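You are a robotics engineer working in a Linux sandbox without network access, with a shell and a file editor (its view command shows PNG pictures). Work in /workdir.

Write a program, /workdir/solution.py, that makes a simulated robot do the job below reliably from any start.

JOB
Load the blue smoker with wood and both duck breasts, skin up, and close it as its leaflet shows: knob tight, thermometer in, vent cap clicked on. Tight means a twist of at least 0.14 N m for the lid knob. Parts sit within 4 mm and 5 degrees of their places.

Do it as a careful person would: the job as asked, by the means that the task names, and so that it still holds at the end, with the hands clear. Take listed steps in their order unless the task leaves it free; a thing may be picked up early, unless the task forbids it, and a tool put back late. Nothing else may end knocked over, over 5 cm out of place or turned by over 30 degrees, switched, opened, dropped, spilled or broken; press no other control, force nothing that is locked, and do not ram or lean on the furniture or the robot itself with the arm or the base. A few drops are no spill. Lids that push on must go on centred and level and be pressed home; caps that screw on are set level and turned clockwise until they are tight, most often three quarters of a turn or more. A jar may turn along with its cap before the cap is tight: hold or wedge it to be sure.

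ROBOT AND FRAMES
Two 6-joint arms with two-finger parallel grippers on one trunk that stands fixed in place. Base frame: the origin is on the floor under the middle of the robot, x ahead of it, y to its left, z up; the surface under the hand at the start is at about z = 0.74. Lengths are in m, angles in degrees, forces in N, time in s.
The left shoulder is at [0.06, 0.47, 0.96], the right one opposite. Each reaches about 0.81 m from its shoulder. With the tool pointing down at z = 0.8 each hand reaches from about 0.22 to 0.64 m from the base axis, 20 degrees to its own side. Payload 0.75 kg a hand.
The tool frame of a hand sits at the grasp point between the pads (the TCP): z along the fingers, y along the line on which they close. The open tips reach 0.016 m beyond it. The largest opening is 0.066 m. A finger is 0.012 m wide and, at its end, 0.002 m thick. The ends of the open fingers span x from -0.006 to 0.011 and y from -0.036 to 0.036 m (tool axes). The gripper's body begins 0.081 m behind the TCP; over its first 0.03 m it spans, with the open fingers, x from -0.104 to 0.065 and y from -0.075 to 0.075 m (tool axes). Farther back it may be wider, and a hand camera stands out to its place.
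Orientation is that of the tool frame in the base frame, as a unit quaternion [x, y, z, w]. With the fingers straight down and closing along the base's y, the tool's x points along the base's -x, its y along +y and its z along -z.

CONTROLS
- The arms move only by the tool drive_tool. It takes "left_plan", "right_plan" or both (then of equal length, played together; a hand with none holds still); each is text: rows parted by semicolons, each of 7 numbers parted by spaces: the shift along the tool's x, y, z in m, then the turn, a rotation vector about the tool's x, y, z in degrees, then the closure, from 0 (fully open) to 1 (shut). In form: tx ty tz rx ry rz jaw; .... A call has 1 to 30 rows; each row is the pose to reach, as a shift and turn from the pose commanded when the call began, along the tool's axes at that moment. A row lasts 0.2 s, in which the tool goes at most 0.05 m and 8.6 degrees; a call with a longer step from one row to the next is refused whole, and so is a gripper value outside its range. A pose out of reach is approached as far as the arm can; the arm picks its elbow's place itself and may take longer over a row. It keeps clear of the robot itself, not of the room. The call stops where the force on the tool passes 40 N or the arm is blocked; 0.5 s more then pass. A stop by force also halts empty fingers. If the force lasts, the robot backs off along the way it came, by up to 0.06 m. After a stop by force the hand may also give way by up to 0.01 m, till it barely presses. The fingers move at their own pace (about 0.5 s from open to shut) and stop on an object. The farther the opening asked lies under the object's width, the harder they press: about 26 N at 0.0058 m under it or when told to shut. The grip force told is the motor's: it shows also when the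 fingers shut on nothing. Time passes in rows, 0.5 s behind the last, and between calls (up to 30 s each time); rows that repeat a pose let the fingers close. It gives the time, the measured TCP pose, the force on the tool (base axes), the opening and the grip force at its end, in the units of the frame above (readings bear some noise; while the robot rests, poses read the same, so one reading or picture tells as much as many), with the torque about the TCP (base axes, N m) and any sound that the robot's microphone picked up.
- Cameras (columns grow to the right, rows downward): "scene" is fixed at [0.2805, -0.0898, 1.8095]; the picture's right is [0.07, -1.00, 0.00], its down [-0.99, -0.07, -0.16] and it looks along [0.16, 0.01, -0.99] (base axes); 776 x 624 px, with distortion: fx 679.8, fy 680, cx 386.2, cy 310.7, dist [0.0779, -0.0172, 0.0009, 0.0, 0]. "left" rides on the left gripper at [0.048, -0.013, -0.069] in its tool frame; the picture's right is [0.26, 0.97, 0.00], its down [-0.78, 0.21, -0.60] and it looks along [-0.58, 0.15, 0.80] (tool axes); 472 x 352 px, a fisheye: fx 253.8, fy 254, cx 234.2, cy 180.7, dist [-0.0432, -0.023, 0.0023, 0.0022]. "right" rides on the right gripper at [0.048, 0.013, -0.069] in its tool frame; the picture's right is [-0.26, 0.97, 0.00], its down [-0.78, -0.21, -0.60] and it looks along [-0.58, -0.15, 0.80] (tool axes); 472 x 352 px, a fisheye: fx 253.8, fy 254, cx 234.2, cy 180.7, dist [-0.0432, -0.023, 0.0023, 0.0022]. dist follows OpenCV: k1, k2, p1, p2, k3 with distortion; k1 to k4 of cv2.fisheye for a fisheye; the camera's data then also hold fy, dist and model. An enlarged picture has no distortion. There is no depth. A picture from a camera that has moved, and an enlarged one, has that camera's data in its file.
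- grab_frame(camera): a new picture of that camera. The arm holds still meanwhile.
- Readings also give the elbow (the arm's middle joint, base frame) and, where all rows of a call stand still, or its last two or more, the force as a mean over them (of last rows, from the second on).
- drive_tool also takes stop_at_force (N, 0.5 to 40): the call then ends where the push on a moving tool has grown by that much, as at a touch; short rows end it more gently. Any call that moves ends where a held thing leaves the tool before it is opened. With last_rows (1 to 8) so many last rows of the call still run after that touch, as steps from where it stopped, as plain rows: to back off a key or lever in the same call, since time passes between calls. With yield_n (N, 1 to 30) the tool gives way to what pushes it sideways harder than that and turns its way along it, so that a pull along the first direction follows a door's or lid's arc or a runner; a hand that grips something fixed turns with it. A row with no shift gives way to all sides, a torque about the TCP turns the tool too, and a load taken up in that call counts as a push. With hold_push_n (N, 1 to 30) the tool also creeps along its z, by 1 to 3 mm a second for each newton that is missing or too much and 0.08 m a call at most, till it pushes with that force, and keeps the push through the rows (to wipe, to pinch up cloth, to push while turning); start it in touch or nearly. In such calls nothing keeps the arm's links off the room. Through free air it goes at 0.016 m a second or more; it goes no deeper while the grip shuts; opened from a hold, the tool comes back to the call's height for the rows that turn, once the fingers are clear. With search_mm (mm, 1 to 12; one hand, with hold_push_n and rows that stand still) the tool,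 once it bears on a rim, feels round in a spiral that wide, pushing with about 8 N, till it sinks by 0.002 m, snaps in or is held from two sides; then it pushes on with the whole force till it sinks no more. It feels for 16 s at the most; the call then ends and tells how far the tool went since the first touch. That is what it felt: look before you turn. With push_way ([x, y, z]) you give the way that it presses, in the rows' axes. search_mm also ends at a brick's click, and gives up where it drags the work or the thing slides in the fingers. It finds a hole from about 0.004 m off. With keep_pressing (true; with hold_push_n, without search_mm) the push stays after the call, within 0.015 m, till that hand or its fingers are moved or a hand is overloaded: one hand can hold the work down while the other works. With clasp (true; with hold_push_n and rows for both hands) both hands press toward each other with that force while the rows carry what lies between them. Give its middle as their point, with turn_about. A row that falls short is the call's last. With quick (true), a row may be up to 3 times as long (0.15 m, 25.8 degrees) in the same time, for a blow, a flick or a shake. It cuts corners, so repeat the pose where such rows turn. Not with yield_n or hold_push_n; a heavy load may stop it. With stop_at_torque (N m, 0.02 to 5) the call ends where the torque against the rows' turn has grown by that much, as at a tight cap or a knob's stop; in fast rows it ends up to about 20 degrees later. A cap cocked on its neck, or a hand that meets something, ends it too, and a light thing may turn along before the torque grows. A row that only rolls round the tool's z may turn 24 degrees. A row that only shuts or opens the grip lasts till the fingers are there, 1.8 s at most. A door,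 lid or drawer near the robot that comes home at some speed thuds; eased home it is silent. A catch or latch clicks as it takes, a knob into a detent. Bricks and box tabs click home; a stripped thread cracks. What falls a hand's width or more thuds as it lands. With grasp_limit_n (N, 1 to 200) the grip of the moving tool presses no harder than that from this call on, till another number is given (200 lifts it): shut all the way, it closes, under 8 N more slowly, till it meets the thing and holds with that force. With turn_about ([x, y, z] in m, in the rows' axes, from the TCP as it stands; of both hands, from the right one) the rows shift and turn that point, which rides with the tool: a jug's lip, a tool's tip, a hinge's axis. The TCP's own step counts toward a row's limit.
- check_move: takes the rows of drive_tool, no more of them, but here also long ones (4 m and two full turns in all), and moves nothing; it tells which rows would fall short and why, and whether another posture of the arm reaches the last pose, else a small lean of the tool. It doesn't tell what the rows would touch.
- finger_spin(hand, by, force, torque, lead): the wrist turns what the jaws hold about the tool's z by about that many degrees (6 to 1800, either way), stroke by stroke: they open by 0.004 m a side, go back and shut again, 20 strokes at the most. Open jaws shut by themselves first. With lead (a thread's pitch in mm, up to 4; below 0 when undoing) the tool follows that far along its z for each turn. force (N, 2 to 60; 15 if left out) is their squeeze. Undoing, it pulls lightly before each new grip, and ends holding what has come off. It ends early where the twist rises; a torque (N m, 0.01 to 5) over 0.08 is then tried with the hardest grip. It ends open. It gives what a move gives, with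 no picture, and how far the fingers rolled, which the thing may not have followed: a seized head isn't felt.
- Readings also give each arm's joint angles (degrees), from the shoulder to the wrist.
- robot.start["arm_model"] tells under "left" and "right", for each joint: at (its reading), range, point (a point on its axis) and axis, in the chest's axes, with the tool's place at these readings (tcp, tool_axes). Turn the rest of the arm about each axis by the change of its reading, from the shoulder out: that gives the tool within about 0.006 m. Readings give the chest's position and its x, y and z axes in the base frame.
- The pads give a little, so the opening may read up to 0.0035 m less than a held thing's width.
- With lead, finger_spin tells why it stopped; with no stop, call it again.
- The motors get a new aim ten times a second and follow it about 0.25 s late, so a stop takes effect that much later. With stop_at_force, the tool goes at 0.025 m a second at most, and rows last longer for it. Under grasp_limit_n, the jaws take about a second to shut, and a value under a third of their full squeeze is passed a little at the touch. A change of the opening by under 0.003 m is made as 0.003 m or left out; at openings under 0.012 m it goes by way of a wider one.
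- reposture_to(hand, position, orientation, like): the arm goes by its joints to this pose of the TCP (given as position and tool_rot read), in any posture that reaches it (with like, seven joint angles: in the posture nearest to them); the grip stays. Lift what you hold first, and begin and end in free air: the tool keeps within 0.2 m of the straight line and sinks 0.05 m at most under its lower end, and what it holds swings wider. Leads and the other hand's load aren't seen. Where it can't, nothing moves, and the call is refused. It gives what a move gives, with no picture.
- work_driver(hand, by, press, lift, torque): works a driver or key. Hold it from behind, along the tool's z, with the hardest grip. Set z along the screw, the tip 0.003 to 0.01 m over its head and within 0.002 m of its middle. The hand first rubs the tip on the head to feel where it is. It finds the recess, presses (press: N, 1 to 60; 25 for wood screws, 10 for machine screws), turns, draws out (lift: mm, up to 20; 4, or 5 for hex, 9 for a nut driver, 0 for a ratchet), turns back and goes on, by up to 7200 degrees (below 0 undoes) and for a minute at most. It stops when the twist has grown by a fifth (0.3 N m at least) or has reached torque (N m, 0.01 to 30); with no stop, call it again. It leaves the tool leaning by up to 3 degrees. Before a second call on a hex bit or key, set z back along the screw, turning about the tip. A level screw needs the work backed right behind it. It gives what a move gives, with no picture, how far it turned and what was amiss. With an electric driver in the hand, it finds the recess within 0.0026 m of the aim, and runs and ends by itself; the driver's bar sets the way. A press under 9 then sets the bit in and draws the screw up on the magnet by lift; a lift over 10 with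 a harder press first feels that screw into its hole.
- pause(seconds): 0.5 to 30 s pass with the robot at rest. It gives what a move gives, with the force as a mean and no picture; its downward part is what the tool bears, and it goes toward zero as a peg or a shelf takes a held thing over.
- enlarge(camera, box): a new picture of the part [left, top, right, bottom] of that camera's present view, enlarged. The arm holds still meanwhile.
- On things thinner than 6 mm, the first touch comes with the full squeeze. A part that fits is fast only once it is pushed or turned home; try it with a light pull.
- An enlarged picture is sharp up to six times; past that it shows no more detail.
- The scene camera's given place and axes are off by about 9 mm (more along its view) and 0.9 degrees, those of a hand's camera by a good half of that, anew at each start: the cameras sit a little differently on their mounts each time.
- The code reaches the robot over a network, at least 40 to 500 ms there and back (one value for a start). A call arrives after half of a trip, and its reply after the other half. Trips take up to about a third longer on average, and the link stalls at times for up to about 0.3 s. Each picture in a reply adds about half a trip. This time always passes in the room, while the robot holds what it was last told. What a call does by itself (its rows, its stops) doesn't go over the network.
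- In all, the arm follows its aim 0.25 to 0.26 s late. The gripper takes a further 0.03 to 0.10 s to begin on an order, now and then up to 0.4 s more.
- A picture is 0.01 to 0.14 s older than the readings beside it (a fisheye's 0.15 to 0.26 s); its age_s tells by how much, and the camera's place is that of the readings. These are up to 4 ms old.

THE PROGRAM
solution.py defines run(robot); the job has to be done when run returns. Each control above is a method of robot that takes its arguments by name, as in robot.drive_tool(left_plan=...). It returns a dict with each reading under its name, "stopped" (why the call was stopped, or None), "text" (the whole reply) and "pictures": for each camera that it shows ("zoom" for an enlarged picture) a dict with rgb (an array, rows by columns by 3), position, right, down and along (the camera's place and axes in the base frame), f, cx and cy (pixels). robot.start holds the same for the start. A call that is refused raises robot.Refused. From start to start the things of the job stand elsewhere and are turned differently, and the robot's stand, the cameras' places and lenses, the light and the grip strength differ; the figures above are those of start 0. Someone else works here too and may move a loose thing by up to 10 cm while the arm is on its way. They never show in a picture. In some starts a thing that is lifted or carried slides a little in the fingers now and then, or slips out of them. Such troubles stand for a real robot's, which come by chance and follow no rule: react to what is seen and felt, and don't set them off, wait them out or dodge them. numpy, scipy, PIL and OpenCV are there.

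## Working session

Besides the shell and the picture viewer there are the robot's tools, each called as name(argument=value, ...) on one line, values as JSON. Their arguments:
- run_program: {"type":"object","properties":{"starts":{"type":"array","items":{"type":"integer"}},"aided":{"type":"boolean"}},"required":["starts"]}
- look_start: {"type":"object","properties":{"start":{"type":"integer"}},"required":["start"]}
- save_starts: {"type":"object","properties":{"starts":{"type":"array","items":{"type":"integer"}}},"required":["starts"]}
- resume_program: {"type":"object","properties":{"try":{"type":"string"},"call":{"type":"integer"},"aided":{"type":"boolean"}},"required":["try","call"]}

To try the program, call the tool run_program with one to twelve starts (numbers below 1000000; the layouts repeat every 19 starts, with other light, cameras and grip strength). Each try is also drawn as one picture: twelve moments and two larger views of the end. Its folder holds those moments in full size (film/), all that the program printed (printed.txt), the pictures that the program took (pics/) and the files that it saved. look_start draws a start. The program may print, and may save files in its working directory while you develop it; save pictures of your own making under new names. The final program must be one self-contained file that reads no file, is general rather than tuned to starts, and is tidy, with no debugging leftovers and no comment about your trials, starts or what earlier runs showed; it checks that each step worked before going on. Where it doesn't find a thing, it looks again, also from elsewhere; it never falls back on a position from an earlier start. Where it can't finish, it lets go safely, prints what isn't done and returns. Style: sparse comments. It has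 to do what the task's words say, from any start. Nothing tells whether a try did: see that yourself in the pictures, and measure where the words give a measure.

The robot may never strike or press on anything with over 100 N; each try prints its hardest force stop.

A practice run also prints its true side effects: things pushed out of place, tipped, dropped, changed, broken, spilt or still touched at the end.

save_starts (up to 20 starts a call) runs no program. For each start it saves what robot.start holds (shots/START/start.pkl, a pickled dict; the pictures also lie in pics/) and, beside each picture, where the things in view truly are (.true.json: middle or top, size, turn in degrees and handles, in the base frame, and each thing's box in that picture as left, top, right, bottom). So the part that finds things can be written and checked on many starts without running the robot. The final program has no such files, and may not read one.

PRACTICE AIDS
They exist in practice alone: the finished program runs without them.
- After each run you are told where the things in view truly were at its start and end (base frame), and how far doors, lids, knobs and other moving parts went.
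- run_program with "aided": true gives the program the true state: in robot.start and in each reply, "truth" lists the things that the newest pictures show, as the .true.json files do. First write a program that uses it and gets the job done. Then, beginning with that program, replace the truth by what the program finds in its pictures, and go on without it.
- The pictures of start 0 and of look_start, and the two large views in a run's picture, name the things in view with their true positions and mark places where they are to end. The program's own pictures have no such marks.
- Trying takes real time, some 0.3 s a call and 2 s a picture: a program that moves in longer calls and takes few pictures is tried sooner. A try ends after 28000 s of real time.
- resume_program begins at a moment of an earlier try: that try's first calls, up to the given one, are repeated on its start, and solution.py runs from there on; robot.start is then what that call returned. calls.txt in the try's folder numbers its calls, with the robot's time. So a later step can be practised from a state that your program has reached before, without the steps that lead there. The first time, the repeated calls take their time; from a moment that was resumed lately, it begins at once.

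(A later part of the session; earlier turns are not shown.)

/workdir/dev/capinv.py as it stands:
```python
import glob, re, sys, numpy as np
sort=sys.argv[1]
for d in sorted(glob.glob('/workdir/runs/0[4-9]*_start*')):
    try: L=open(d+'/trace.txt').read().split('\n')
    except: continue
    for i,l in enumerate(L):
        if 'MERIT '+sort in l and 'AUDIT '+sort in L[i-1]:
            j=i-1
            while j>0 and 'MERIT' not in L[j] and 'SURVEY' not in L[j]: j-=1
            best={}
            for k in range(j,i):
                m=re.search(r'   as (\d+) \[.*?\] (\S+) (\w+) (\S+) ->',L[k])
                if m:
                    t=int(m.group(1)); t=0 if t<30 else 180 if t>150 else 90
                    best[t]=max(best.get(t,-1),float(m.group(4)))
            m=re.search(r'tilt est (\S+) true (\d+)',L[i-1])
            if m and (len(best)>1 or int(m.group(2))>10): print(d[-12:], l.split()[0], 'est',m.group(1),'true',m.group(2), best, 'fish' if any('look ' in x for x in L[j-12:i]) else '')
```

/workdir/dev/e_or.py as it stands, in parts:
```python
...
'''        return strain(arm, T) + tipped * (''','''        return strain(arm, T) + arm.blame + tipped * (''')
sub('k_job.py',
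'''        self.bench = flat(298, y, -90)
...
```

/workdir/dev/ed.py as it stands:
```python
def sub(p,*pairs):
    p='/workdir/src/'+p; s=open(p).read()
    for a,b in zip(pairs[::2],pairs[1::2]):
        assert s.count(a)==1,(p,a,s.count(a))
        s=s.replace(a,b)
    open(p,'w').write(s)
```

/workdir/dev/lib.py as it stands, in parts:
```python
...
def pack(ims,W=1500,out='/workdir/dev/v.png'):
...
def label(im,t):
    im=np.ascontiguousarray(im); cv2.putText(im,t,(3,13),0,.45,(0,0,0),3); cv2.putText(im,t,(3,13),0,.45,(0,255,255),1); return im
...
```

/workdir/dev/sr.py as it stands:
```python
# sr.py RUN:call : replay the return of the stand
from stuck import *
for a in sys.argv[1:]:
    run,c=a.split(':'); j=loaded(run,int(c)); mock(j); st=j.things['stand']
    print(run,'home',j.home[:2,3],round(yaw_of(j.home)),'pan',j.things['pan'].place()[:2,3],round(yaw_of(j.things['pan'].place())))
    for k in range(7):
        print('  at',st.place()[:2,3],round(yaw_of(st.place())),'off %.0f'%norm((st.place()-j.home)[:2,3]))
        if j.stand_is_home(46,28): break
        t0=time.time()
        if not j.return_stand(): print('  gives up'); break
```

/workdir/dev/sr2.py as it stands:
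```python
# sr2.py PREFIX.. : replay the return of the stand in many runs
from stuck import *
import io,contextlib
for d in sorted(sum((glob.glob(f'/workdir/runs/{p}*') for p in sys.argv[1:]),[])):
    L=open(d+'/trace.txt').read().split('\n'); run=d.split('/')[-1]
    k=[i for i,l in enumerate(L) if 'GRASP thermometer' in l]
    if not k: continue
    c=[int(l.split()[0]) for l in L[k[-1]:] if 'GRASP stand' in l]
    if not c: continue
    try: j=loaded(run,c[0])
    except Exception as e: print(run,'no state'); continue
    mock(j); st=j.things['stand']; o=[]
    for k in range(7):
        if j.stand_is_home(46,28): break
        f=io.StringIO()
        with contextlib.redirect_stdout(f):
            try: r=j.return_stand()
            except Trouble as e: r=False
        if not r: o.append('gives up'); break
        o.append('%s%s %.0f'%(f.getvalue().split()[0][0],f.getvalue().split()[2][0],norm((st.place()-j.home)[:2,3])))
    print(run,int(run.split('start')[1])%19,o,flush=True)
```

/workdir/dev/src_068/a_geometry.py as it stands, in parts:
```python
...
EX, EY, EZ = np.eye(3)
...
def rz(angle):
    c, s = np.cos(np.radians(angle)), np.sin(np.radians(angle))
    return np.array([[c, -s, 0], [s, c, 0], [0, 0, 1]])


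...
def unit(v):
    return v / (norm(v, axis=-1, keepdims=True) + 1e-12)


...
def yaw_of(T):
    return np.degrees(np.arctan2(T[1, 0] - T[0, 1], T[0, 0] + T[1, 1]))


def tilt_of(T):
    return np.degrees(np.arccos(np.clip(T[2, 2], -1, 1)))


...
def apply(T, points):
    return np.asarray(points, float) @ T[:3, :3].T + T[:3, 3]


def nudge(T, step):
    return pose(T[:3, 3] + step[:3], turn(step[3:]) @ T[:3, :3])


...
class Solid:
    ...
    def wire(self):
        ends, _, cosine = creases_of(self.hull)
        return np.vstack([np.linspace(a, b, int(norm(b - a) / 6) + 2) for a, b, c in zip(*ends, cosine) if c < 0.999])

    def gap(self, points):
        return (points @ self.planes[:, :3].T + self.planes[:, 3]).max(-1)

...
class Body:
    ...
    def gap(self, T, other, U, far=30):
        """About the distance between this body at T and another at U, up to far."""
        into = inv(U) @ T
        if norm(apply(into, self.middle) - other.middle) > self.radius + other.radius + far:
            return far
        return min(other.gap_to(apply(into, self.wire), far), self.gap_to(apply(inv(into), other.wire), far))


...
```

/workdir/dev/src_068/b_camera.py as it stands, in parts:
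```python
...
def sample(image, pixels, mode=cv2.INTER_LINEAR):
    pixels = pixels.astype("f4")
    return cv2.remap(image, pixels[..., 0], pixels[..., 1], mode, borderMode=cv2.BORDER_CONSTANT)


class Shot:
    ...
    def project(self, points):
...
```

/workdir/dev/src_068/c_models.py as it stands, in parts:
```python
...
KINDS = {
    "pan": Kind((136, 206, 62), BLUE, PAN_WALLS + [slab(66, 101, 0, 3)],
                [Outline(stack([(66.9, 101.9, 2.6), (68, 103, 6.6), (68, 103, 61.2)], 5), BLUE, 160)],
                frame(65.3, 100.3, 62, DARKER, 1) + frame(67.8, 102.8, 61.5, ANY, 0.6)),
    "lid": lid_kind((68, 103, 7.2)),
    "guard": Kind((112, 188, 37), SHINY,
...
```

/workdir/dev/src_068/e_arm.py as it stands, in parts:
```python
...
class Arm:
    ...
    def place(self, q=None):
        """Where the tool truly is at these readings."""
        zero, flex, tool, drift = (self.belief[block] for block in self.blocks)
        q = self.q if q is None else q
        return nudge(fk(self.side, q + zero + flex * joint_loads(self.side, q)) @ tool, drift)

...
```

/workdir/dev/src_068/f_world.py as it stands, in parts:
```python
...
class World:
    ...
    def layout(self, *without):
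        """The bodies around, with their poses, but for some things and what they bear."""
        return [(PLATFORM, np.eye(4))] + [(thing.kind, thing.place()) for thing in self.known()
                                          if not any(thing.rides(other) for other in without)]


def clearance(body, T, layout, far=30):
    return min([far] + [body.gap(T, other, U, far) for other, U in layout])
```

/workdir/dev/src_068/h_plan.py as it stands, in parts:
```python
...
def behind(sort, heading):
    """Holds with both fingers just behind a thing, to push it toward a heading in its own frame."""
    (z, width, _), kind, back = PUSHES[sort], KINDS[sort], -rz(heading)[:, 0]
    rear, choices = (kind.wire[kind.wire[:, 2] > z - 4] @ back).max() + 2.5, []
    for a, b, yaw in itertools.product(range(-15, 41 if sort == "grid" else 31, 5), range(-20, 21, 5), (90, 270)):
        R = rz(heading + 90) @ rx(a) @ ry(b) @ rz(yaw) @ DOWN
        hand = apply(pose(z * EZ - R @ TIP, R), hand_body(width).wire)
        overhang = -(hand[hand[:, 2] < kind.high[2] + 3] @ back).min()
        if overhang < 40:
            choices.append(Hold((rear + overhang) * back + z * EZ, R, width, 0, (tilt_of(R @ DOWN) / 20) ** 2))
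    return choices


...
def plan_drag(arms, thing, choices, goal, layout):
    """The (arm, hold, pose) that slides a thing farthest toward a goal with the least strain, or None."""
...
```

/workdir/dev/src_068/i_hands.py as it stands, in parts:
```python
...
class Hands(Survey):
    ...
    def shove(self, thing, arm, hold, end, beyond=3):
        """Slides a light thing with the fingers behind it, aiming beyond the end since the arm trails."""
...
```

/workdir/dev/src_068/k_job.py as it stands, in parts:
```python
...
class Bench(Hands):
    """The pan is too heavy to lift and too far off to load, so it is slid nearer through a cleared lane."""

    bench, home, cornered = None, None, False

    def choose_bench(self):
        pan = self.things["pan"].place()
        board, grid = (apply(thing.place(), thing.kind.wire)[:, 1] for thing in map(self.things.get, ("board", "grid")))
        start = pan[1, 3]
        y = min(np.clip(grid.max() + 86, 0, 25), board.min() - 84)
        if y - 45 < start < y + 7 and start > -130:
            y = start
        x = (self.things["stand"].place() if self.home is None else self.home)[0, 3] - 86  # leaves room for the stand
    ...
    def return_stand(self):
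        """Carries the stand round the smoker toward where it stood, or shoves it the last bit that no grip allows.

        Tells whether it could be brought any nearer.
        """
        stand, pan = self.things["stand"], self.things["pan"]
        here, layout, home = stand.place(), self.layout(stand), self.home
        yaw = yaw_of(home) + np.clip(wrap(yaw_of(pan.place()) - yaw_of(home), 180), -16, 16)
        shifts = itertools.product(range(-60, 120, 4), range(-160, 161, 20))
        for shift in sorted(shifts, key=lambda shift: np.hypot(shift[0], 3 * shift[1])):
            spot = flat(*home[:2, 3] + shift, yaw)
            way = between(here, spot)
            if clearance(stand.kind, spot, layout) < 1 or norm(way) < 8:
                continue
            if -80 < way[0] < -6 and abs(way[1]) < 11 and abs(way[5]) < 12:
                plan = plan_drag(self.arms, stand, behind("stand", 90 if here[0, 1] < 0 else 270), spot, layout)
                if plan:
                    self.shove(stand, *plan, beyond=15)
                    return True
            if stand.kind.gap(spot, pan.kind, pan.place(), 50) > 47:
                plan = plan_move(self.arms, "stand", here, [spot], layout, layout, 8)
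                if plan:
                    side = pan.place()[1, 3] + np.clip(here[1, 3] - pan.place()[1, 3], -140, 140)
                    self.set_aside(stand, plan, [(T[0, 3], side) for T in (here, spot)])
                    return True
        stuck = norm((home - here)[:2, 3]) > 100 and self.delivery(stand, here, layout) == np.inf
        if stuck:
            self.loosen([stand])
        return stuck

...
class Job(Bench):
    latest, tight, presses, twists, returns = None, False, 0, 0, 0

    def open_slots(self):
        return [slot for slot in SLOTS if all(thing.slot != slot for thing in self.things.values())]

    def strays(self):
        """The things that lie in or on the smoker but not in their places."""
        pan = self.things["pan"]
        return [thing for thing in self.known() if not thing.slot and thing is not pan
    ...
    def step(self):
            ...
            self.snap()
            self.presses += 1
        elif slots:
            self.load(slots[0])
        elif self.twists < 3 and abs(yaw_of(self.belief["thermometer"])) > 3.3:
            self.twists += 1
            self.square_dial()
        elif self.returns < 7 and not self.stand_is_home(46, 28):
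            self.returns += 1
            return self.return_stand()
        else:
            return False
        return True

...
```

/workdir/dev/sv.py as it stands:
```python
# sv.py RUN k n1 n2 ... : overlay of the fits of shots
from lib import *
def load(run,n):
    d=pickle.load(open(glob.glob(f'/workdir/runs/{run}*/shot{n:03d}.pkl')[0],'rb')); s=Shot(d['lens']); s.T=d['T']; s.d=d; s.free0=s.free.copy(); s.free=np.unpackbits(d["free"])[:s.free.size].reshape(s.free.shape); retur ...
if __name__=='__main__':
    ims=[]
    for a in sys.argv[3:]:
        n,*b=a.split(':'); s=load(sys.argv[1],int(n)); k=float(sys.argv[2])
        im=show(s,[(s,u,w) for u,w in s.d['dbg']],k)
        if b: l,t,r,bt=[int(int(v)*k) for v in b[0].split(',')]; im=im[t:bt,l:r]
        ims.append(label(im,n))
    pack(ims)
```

```bash
cd /workdir/dev; python3 - <<'E'
from ed import sub
sub('k_job.py','''            if -80 < way[0] < -6 and abs(way[1]) < 11 and abs(way[5]) < 12:
                plan = plan_drag(self.arms, stand, behind("stand", 90 if here[0, 1] < 0 else 270), spot, layout)
                if plan:
                    self.shove(stand, *plan, beyond=15)
                    return True
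            if stand.kind.gap(spot, pan.kind, pan.place(), 50) > 47:
''','''            if norm(way[:2]) < 80 and abs(way[:2]).min() < 11 and abs(way[5]) < 12 and norm(shift) < off - 5:
                heading = round((np.degrees(np.arctan2(way[1], way[0])) - yaw_of(here)) / 90) % 4 * 90
                plan = plan_drag(self.arms, stand, behind("stand", heading), spot, layout)
                if plan and clearance(stand.kind, nudge(here, way / 2), layout) > 0:
                    self.shove(stand, *plan, beyond=15)
                    return True
            if stand.kind.gap(spot, pan.kind, pan.place(), 50) > 47 and (self.returns < 5 or norm(shift) < off):
''',
'''        here, layout, home = stand.place(), self.layout(stand), self.home
''','''        here, layout, home = stand.place(), self.layout(stand), self.home
        off, self.returns = norm((home - here)[:2, 3]), self.returns + 1
''',
'''        stuck = norm((home - here)[:2, 3]) > 100 and''','''        stuck = off > 100 and''',
'''    bench, home, cornered = None, None, False
''','''    bench, home, cornered, returns = None, None, False, 0
''',
'''    latest, tight, presses, twists, returns = None, False, 0, 0, 0''','''    latest, tight, presses, twists = None, False, 0, 0''',
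'''            self.returns += 1
            return self.return_stand()''','''            return self.return_stand()''')
E
grep -n "PUSHES" ../src/*.py; (time python3 sr2.py 063 066 067 068) > sr_after.txt 2>&1; diff sr_before.txt sr_after.txt
```

```text
../src/h_plan.py:38:    (z, width, _), kind, back = PUSHES[sort], KINDS[sort], -rz(heading)[:, 0]
../src/h_plan.py:77:PUSHES = {"stand": (22, 40, (90, 270)), "grid": (18, 24, (90, 270)), "duck": (12, 16, range(0, 360, 90)),
../src/k_job.py:228:            if thing.sort not in PUSHES or tilt_of(here) > tilt or here[2, 3] > TABLE + z:
../src/k_job.py:231:            for distance, heading in itertools.product((25, 50, 80), PUSHES[thing.sort][2]):
5c5
< 063_start215 6 ['Gl 94', 'Sl 51', 'Sl 38']
---
> 063_start215 6 ['Gl 94', 'Sl 51', 'Sl 40']
19c19
< 066_start253 6 ['Gl 98', 'Sl 55', 'Sl 41']
---
> 066_start253 6 ['Gl 98', 'Sl 55', 'Sl 44']
22c22
< 066_start256 9 ['Gl 48', 'Sl 4']
---
> 066_start256 9 ['Sl 4']
33c33
< 067_start267 1 ['Gl 94', 'Gl 82', 'Sr 43']
---
> 067_start267 1 ['Gl 94', 'Sl 74', 'Sl 68', 'Sr 60', 'Sr 24']
37,38c37,38
< 068_start272 6 ['Gl 104', 'Sl 54', 'Gl 104', 'Sl 54', 'Gl 104', 'Sl 54', 'Gl 104']
< 068_start273 7 ['Gl 48', 'Gl 52', 'Sr 17']
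---
> 068_start272 6 ['Gl 104', 'Sl 88', 'Sl 53', 'Sl 37']
> 068_start273 7 ['Gl 48', 'Sl 36']
47,49c47,49
< real	0m23.140s
< user	0m22.623s
< sys	0m0.296s
---
> real	0m21.644s
> user	0m21.567s
> sys	0m0.212s
```

```bash
cd /workdir/dev; python3 - <<'E'
from ed import sub
sub('k_job.py','''            if norm(way[:2]) < 80 and abs(way[:2]).min() < 11 and abs(way[5]) < 12 and norm(shift) < off - 5:
''','''            sideways = self.returns > 2 and abs(way[0]) < 11 and norm(shift) < off - 5
            if norm(way[:2]) < 80 and abs(way[5]) < 12 and (sideways or way[0] < -6 and abs(way[1]) < 11):
''')
sub('h_plan.py','''    rear, choices = (kind.wire[kind.wire[:, 2] > z - 4] @ back).max() + 2.5, []
''','''    rear, choices = (kind.wire[kind.wire[:, 2] > z - 4] @ back).max() + 2.5, []
    width = min(width, round(np.ptp(kind.wire @ np.cross(EZ, back)) / 2))
''')
E
(time python3 sr2.py 063 066 067 068) > sr_after.txt 2>&1; diff sr_before.txt sr_after.txt; python3 sr.py 068_start272:1054
```

```text
5c5
< 063_start215 6 ['Gl 94', 'Sl 51', 'Sl 38']
---
> 063_start215 6 ['Gl 94', 'Sl 51', 'Sl 40']
19c19
< 066_start253 6 ['Gl 98', 'Sl 55', 'Sl 41']
---
> 066_start253 6 ['Gl 98', 'Sl 55', 'Sl 44']
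37c37
< 068_start272 6 ['Gl 104', 'Sl 54', 'Gl 104', 'Sl 54', 'Gl 104', 'Sl 54', 'Gl 104']
---
> 068_start272 6 ['Gl 104', 'Sl 54', 'Sl 36']
47,49c47,49
< real	0m23.140s
< user	0m22.623s
< sys	0m0.296s
---
> real	0m19.432s
> user	0m19.353s
> sys	0m0.235s
068_start272 home [405.43  22.46] -130 pan [299.81  11.8 ] -90
  at [442.41  64.86] -110 off 56
   SHOVE stand left (0, 7, 0) by [ -0.98 -42.39  -0.02]
  at [441.43  22.46] -114 off 36
```

```bash
cd /workdir/dev; cat devpre.py | head -90; python3 capinv.py cap | tail -40
```

```text
import pickle, time, os
np.set_printoptions(precision=1, suppress=True, linewidth=200)
DBG = []; _N = [0]; _TRUTH = []; _T0 = time.time()
NAMES={'smoker pan':'pan','cherry wood block':'block','drip guard':'guard','wire smoker grid':'grid','cured duck breast':'duck','smoker lid':'lid','lid thermometer':'thermometer','lid knob':'knob','vent cap':'cap','thermometer stand':'stand','narrow meat board':'board'}
_CALLS = [0]; _JOB = [None]
def trace(*a):
    with open('trace.txt', 'a') as f: print(_CALLS[0], *a, file=f)
def brief(r):
    t = r['text'].split('\n'); i = [k for k, l in enumerate(t) if l.startswith('chest axes')]
    return ' | '.join(l for l in (t[i[0] + 1:] if i else t) if not l.startswith(('truth', 'stops so far')))[:400]
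def mark(shot):
    _N[0] += 1; shot.n = _N[0]; return _N[0]
def keep(shot):
    if shot is None: return
    pickle.dump(dict(lens=shot.lens, T=shot.T, free=np.packbits(shot.free), dbg=[(u, w) for s, u, w in DBG if s is shot], truth=list(_TRUTH), state={t.name: (t.sort, t.place(), t.parent and t.parent.name) for t in _JOB[0].things.values()}, arms=[(a.q, a.width, a.place()) for a in _JOB[0].arms]), open('shot%03d.pkl' % shot.n, 'wb')); DBG.clear()
def tpose(t): return flat(t['centre'][0]*1000, t['centre'][1]*1000, t['yaw'], t['foot_top_z'][0]*1000)
def true_of(thing):
    c = [t for t in _TRUTH if NAMES.get(t['name']) == thing.sort]
    return min(c, key=lambda t: norm(np.array(t['centre'][:2]) * 1000 - thing.place()[:2, 3])) if c else None
def audit(world, thing, other):
    mid = lambda t: apply(t.place(), [0, 0, t.kind.size[2] / 2])
    a = true_of(thing); b = true_of(other) if isinstance(other, Thing) else None
    if not a: return
    e = mid(thing) - np.array(a['centre']) * 1000; dy = yaw_of(thing.place()) - a['yaw']; rel = ''
    if b:
        e = e - (mid(other) - np.array(b['centre']) * 1000); dy -= yaw_of(other.place()) - b['yaw']
        rel = 'true rel %s yaw %.1f' % (rz(-b['yaw']) @ (np.array(a['centre']) - b['centre']) * 1000 + [0, 0, (other.kind.size[2] - thing.kind.size[2]) / 2], wrap(a['yaw'] - b['yaw']))
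    trace('  AUDIT', thing.name, 'vs', other.name if b else 'world', 'err', e, 'yaw %.1f' % wrap(dy, 180), 'tilt est %.1f true' % tilt_of(thing.place()), a['tilt'], rel)
class Spy:
    def __init__(s, robot): s.robot = robot; s.start = robot.start; s.Refused = robot.Refused; _TRUTH[:] = robot.start.get('truth', [])
    def __getattr__(s, name):
        def call(**k):
            r = getattr(s.robot, name)(**k); _CALLS[0] += 1
            if 'truth' in r and r.get('pictures'): _TRUTH[:] = r['truth']
            return r
        return call
def seed_truth(job, truth, noise=0):
    count = {}
    for t in truth:
        sort = NAMES.get(t['name'])
        if not sort: continue
        count[sort] = count.get(sort, 0) + 1
        name = f'{sort} {count[sort]}' if sort in ('block', 'duck') else sort
        th = job.things[name]; th.attach(None, tpose(t), [1.5, 1.5, .3, .1, .1, 1.5])
    if not job.things['board'].found:
        a, b = (job.things[f'duck {k}'].place() for k in (1, 2)); m = (a + b)[:3, 3] / 2; d = (a - b)[:2, 3] * np.sign(b[1, 3] - a[1, 3])
        th = job.things['board']; th.attach(None, flat(m[0], m[1], np.degrees(np.arctan2(d[1], d[0]))), [1.5, 1.5, .3, .1, .1, 1.5])
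    for n in ('cap', 'thermometer'):
        th = job.things[n]; th.rest(job.things['stand'], th.place()[2, 3] - TABLE, .7, 1)
def save_state(job, tag):
    d = dict(calls=_CALLS[0], belief=job.belief.__dict__, things=[(t.name, {k: v for k, v in t.__dict__.items() if k not in ('belief', 'kind', 'parent', 'origin', 'sighting')}, t.parent and t.parent.name) for t in job.things.values()],
             arms=[{k: (v and v.name if k == 'held' else v) for k, v in a.__dict__.items() if k not in ('robot', 'belief', 'reply', 'hold')} for a in job.arms],
             job={k: v for k, v in job.__dict__.items() if isinstance(v, (np.ndarray, float, int, str)) and k not in ('tones',)}, lens=job.overview.lens)
    pickle.dump(d, open('state%03d.pkl' % _CALLS[0], 'wb')); trace('STATE', tag)
def load_state(cls, robot, run, call):
    import glob
    d = pickle.load(open(glob.glob('/workdir/runs/%s*/state%03d.pkl' % (run, call))[0], 'rb'))
    robot.start = dict(robot.start, pictures={'scene': d['lens']}); job = cls(robot); job.belief.__dict__.update(d['belief']); job.__dict__.update({k: v for k, v in d['job'].items() if k != 'snapped'}); _CALLS[0] = d['calls']
    for n, v, _ in d['things']: job.things[n].__dict__.update(v)
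    every = job.things | {a.name: a for a in job.arms}
    for n, _, p in d['things']: job.things[n].parent = every.get(p)
    if job.things['pan'].parent: job.things['lid'].kind = CLOSED
    for a, v in zip(job.arms, d['arms']): a.__dict__.update(v); a.held = every.get(a.held); a.reply = robot.start
    return job
067_start264 606 est 0.0 true 0 {0: 1.14, 90: 0.53, 180: 0.75} 
067_start276 960 est 0.0 true 180 {0: 0.99, 180: 0.99, 90: 0.43} 
067_start276 1181 est 90.0 true 179 {0: 0.69, 90: 0.68, 180: 0.59} fish
067_start276 1217 est 90.2 true 90 {90: 0.79, 180: 0.52, 0: 0.0} fish
067_start276 1259 est 89.8 true 90 {90: 0.88, 180: 0.56, 0: 0.62} fish
067_start276 1295 est 89.8 true 90 {90: 0.82, 180: 0.52, 0: 0.46} fish
067_start276 1335 est 89.9 true 90 {90: 0.71, 180: 0.52, 0: 0.46} fish
068_start271 804 est 3.8 true 180 {0: 0.9, 180: 0.89, 90: 0.46} 
068_start271 951 est 179.8 true 172 {90: 0.52, 0: 0.45, 180: 0.76} fish
068_start271 1166 est 179.9 true 174 {90: 0.52, 180: 0.74, 0: 0.0} fish
068_start272 888 est 0.0 true 0 {0: 0.98, 90: 0.0, 180: 0.89} 
068_start274 781 est 90.3 true 90 {90: 0.79, 0: 0.0, 180: 0.22} fish
068_start274 817 est 89.7 true 90 {0: 0.0, 90: 0.83, 180: 0.22} 
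068_start274 857 est 90.3 true 90 {0: 0.0, 90: 0.83, 180: 0.22} 
068_start274 895 est 89.9 true 90 {0: 0.0, 90: 0.83, 180: 0.22} 
068_start274 930 est 90.5 true 90 {0: 0.43, 90: 0.83, 180: 0.22} 
068_start274 967 est 89.9 true 90 {90: 0.83, 0: 0.0, 180: 0.22} 
068_start274 1001 est 89.9 true 90 {0: 0.0, 90: 0.82, 180: 0.22} 
068_start274 1037 est 0.0 true 0 {0: 1.05, 90: 0.0, 180: 0.89} 
068_start278 813 est 0.5 true 40 {90: 0.73, 0: 0.8, 180: 0.64} fish
068_start278 842 est 179.0 true 180 {90: 0.43, 180: 1.16, 0: 0.99} 
068_start278 875 est 89.9 true 90 {90: 0.97, 0: 0.0, 180: 0.22} 
068_start278 913 est 90.1 true 90 {90: 0.86, 0: 0.0, 180: 0.22} 
068_start278 946 est 89.8 true 90 {90: 0.89, 0: 0.0, 180: 0.22} 
068_start278 980 est 90.3 true 90 {90: 0.85, 0: 0.0, 180: 0.22} 
068_start278 1017 est 89.9 true 90 {90: 0.89, 0: 0.0, 180: 0.22} 
068_start278 1052 est 90.3 true 90 {90: 0.86, 0: 0.0, 180: 0.22} 
068_start278 1087 est 89.9 true 90 {90: 0.89, 0: 0.0, 180: 0.22} 
068_start278 1123 est 90.2 true 90 {90: 0.86, 0: 0.0, 180: 0.22} 
068_start278 1157 est 89.9 true 90 {90: 0.89, 0: 0.0, 180: 0.22} 
068_start278 1193 est 90.1 true 90 {90: 0.86, 0: 0.0, 180: 0.22} 
068_start278 1228 est 89.8 true 90 {90: 0.89, 0: 0.0, 180: 0.22} 
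068_start278 1265 est 90.2 true 90 {90: 0.87, 0: 0.0, 180: 0.22} 
068_start278 1306 est 0.0 true 0 {0: 1.07, 90: 0.5, 180: 0.89} 
068_start281 853 est 178.7 true 180 {90: 0.5, 180: 0.98, 0: 0.89} 
068_start281 895 est 87.6 true 88 {90: 0.86, 0: 0.0, 180: 0.3} 
068_start281 1170 est 90.4 true 170 {90: 0.7} fish
068_start281 1244 est 90.3 true 172 {90: 0.63, 180: 0.22, 0: 0.51} fish
068_start281 1352 est 89.4 true 90 {0: 0.0, 90: 0.9, 180: 0.22} fish
068_start281 1416 est 0.0 true 0 {0: 1.08, 90: 0.0, 180: 0.89} 
```

```bash
cd /workdir; cat src/b_camera.py
```

```text
# ---------------------------------------------------------------- pictures

def sample(image, pixels, mode=cv2.INTER_LINEAR):
    pixels = pixels.astype("f4")
    return cv2.remap(image, pixels[..., 0], pixels[..., 1], mode, borderMode=cv2.BORDER_CONSTANT)


class Shot:
    """A picture as brightness, blueness and greenness, with its lens and place."""

    def __init__(self, data):
        self.lens = data
        u, _, v = np.linalg.svd(np.c_[data["right"], data["down"], data["along"]])
        self.T = pose(np.array(data["position"]) * 1000, u @ v)
        self.size = np.array(data["rgb"].shape[1::-1])
        r, g, b = np.moveaxis(cv2.GaussianBlur(data["rgb"].astype("f4"), (0, 0), 0.7), 2, 0)
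        total = r + g + b + 30
        self.tones = np.dstack([np.log(total) / 2, 1.5 * (b - r) / total, (2 * g - r - b) / total])
        self.free = np.pad(np.ones(self.size[::-1] - 6, "u1"), 3)
        self.fisheye = data.get("model") == "fisheye"
        if self.fisheye:
            y, x = np.mgrid[:self.size[1], :self.size[0]]
            radius = np.hypot(x - data["cx"], y - data["cy"]).astype(int)
            lit = np.bincount(radius.ravel(), total.ravel() > 100) / np.maximum(1, np.bincount(radius.ravel()))
            self.free[radius > np.nonzero(lit > 0.15)[0].max(initial=200) - 8] = 0

    def project(self, points):
        lens = self.lens
        x, y, z = np.moveaxis((np.asarray(points, float) - self.T[:3, 3]) @ self.T[:3, :3], -1, 0)
        if self.fisheye:
            r = np.hypot(x, y) + 1e-9
            t, k = np.arctan2(r, z), lens["dist"]
            q = np.minimum(t * t, 2)
            gain = t * (1 + q * (k[0] + q * (k[1] + q * (k[2] + q * k[3])))) / r
            a, b = x * gain, y * gain
        else:
            a, b = x / np.maximum(z, 1), y / np.maximum(z, 1)
            if "dist" in lens:
                q, k = np.minimum(a * a + b * b, 2), lens["dist"]
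                gain = 1 + q * (k[0] + q * (k[1] + q * k[4]))
                a, b = (a * gain + 2 * k[2] * a * b + k[3] * (q + 2 * a * a),
                        b * gain + k[2] * (q + 2 * b * b) + 2 * k[3] * a * b)
        return np.stack([lens["f"] * a + lens["cx"], lens.get("fy", lens["f"]) * b + lens["cy"]], -1)

    def hide(self, T, solid, margin):
        """Masks the pixels that a solid covers, with a margin in mm."""
        corners = apply(T, solid.corners)
        cloud = (corners[:, None] + corners[None]).reshape(-1, 3) / 2
        depth = (cloud - self.T[:3, 3]) @ self.T[:3, 2]
        if (depth > 5).sum() < 3:
            return
        hull = cv2.convexHull(np.clip(self.project(cloud[depth > 5]), -5000, 5000).astype("i4"))
        reach = margin * self.lens["f"] / max(60, norm(corners.mean(0) - self.T[:3, 3]))
        cv2.fillConvexPoly(self.free, hull, 0)
        cv2.polylines(self.free, [hull], True, 0, int(2 * reach) + 1)


def fit_edges(shot, edges_at, T0, spread, rounds=3):
    """Fits a model's edges to a picture, starting from T0 with the covariance spread.

    Returns the step from T0, its information matrix, and the share and number of edge points matched.
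    """
    rng = np.random.default_rng(0)
    root = np.linalg.cholesky(spread + 1e-8 * np.eye(6))
    z, doubt = np.zeros(6), np.eye(6) * 1.5
    for stage in range(rounds + 2):
        T = nudge(T0, root @ z)
        edges = edges_at(T)
        points = apply(T, edges[:, :3])
        u = shot.project(points)
        seen = sample(shot.free, np.r_[u, [[0, 0]]][None], cv2.INTER_NEAREST)[0, :-1] > 0
        if seen.sum() < 8:
            return np.zeros(6), np.zeros((6, 6)), 0.0, 0
        edges, points, u = edges[seen], points[seen], u[seen]
        tangent = unit(shot.project(points + 0.1 * edges[:, 3:6] @ T[:3, :3].T) - u)
        normal = np.c_[-tangent[:, 1], tangent[:, 0]]
        normal *= np.sign(((shot.project(points + 0.1 * edges[:, 6:9] @ T[:3, :3].T) - u) * normal).sum(1))[:, None]
        J = np.stack([((shot.project(apply(nudge(T, d / 100), edges[:, :3])) - u) * normal).sum(1) * 100
                      for d in np.eye(6)], 1)
        A, index = J @ root, np.arange(len(u))
        reach = np.clip(1.5 * np.sqrt(((A @ doubt) * A).sum(1)), 3, 10)[:, None, None] * np.linspace(-1, 1, 7)[:, None]
        weight = edges[:, 12] * sample(shot.free, u[:, None] + normal[:, None] * reach, cv2.INTER_NEAREST).all(1) + 1e-6
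        searching = stage < rounds
        pitch = max(0.5, np.sqrt(np.mean(((A @ doubt) * A).sum(1))) / 8) if searching else 0.5
        half = 28 if searching else 10
        offsets = np.arange(-half - 2, half + 3) * pitch
        lines = u[:, None] + normal[:, None] * offsets[:, None]
        profile = sample(cv2.GaussianBlur(shot.tones, (0, 0), min(pitch, 12)) if pitch > 0.8 else shot.tones, lines)
        slope, cue = profile[:, 4:] - profile[:, :-4], edges[:, None, 9:12]
        free = sample(shot.free, lines, cv2.INTER_NEAREST)
        free, size = free[:, 4:] * free[:, :-4], norm(slope, axis=2)
        response = size * np.where(cue.any(2), 0.1 + np.maximum((unit(slope) * cue).sum(2), 0) ** 2, 1) * free
        if searching:
            score = np.where(free > 0, response / (response + 0.15), 0.15) * weight[:, None]
            score = cv2.GaussianBlur(score.astype("f4"), (7, 1), 1.2, sigmaY=0.01)
            crowd = rng.standard_normal((3000, 6)) @ np.linalg.cholesky(doubt).T
            for _ in range(5):
                bins = np.clip(np.rint(crowd @ A.T / pitch).astype(int) + half, 0, 2 * half)
                merit = score[index, bins].sum(1) / weight.sum() - 0.004 * ((crowd + z) ** 2).sum(1)
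                best = crowd[np.argsort(-merit)[:60]]
                scatter = np.linalg.cholesky(np.cov(best.T) * 0.3 + doubt * 1e-5)
                crowd = np.r_[best, best[rng.integers(0, 60, 900)] + rng.standard_normal((900, 6)) @ scatter.T]
            z = z + best[0]
            doubt = inv(inv(doubt) + A.T @ A / len(A) * 6 / max(2 * pitch, 1.2) ** 2)
            continue
        k = np.clip((response * np.exp(-0.08 * offsets[2:-2] ** 2)).argmax(1), 1, 2 * half - 1)
        for _ in range(2):
            rises = [response[index, k + s] > response[index, k] for s in (1, -1)]
            k = np.clip(k + rises[0] - rises[1], 1, 2 * half - 1)
        left, peak, right = (response[index, k + s] for s in (-1, 0, 1))
        shift = (k - half + np.clip((right - left) / (4 * peak - 2 * left - 2 * right + 1e-6), -1, 1)) * pitch
        trust, step = weight * peak ** 2 / (peak ** 2 + 0.04 ** 2), np.zeros(6)
        slack = max(0.7, 0.25 * shot.lens["f"] / norm(T[:3, 3] - shot.T[:3, 3]))
        for _ in range(8):
            miss = (shift - A @ step) / slack
            w = trust / (1 + miss ** 2) ** 2 / (2 * slack) ** 2
            step = np.linalg.solve(A.T @ (A * w[:, None]) + np.eye(6), A.T @ (w * shift) - z)
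        z = z + step
    matched = trust * (abs(miss) < 1.7)
    DBG.append((shot, u + normal * (A @ step)[:, None], matched / weight))  # DEV
    return root @ z, J.T @ (J * w[:, None]), matched.sum() / weight.sum(), int((matched > weight / 2).sum())
```

```bash
cd /workdir/dev; cat > hol.py <<'E'
from sv import *
def faces(s,T):
    out=[]
    for z,n in ((0,-1),(17,1)):
        c=apply(T,[0,0,z]); cosv=unit(s.T[:3,3]-c)@T[:3,2]*n
        if cosv>0:
            rings=np.array([[r*rz(a)[:,0]+z*EZ for a in range(0,360,10)] for r in (10.2,6.3,3)])
            px=s.project(apply(T,rings.reshape(-1,3)).reshape(3,-1,3))
            t=sample(s.tones,px)[...,0]; fr=sample(s.free0,px,cv2.INTER_NEAREST).all()
            out.append((z,cosv,t,fr))
    return out
if __name__=='__main__':
  ims=[]
  for a in sys.argv[1:]:
    run,lo,hi,*stp=a.split(':')
    for n in range(int(lo),int(hi)+1,int(stp[0]) if stp else 1):
        try: s=load(run,n)
        except Exception: continue
        sort,T,par=s.d['state']['cap']; tr=[t for t in s.d['truth'] if t['name']=='vent cap']
        if not tr or norm(np.array(tr[0]['centre'])*1000-apply(T,[0,0,8.5]))>12 or par in('left','right'): continue
        u=s.project(apply(T,KINDS['cap'].wire)); lo_,hi_=u.min(0),u.max(0); c=(lo_+hi_)/2; h=(hi_-lo_).max()*.75
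        if (c-h<0).any() or (c+h>s.size).any() or h<12: continue
        im=cv2.resize(s.lens['rgb'][int(c[1]-h):int(c[1]+h),int(c[0]-h):int(c[0]+h),::-1],(140,140),interpolation=cv2.INTER_CUBIC)
        p=(s.project(apply(T,[0,0,0]))-c+h)/2/h*140; cv2.circle(im,tuple(int(v) for v in p),2,(0,255,0),-1)
        f=faces(s,T)
        im=label(im,'%d %d/%d'%(n,tilt_of(T),tr[0]['tilt']))
        if f: z,cs,t,fr=f[0]; d=t[0]-t[1]; cv2.putText(im,'%s%.1f %.2f %.2f'%('o' if z==0 else 'c',cs,np.mean(d),np.percentile(d,75)),(2,134),0,.42,(255,255,255),1)
        ims.append(im)
  pack(ims)
E
grep -n -E "SURVEY" ../runs/068_start274/trace.txt | awk '$1+0>0' | sed -n '18,34p' | tr '\n' ' '; python3 hol.py 068_start274:228:300
```

```text
1923:612 SURVEY #206 2031:647 SURVEY #216 2115:694 SURVEY #222 2214:727 SURVEY #232 2319:765 SURVEY #243 2351:776 SURVEY #248 2476:813 SURVEY #261 2602:853 SURVEY #273 2726:891 SURVEY #285 2845:927 SURVEY #297 2956:963 SURVEY #308 3074:998 SURVEY #320 3178:1034 SURVEY #331 3306:1075 SURVEY #345 3356:1094 SURVEY #350 3468:1131 SURVEY #360 3547:1164 SURVEY #369 
```

View /workdir/dev/v.png

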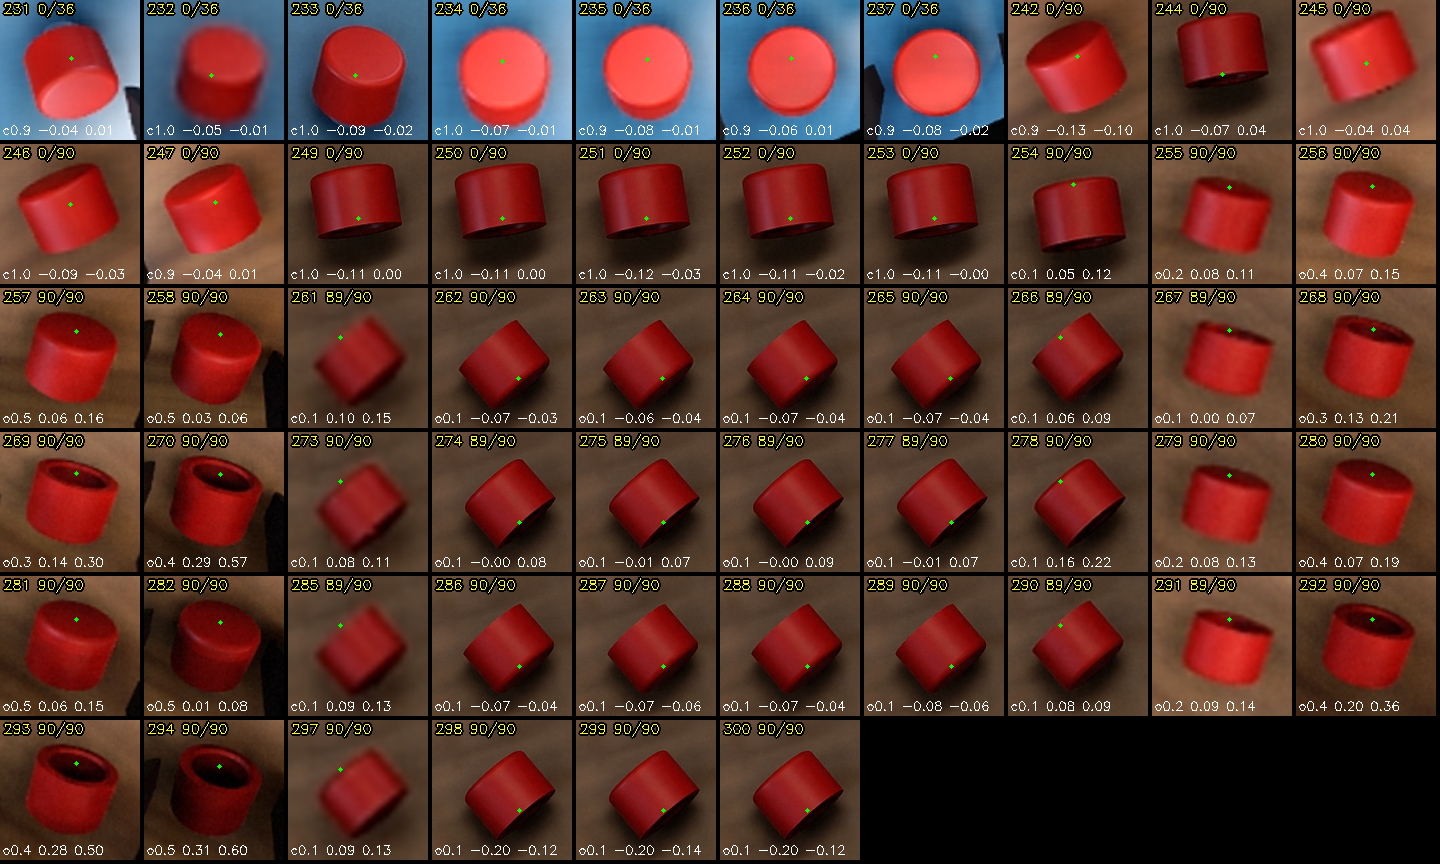

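```bash
cd /workdir/dev; for r in 068_start271 068_start281 067_start276; do grep -E "MERIT cap|SURVEY" ../runs/$r/trace.txt | grep -B1 "MERIT cap" | grep SURVEY | tr '\n' ' '; echo; done; python3 hol.py 068_start271:236:262 068_start281:245:290 067_start276:296:315
```

```text
797 SURVEY #262 866 SURVEY #286 924 SURVEY #302 965 SURVEY #331 1044 SURVEY #368 1176 SURVEY #450 1246 SURVEY #470 
847 SURVEY #256 890 SURVEY #271 930 SURVEY #284 1111 SURVEY #337 1184 SURVEY #357 1282 SURVEY #377 1345 SURVEY #395 1413 SURVEY #420 
953 SURVEY #299 1026 SURVEY #326 1085 SURVEY #343 1192 SURVEY #398 1227 SURVEY #410 1269 SURVEY #429 1307 SURVEY #449 
```

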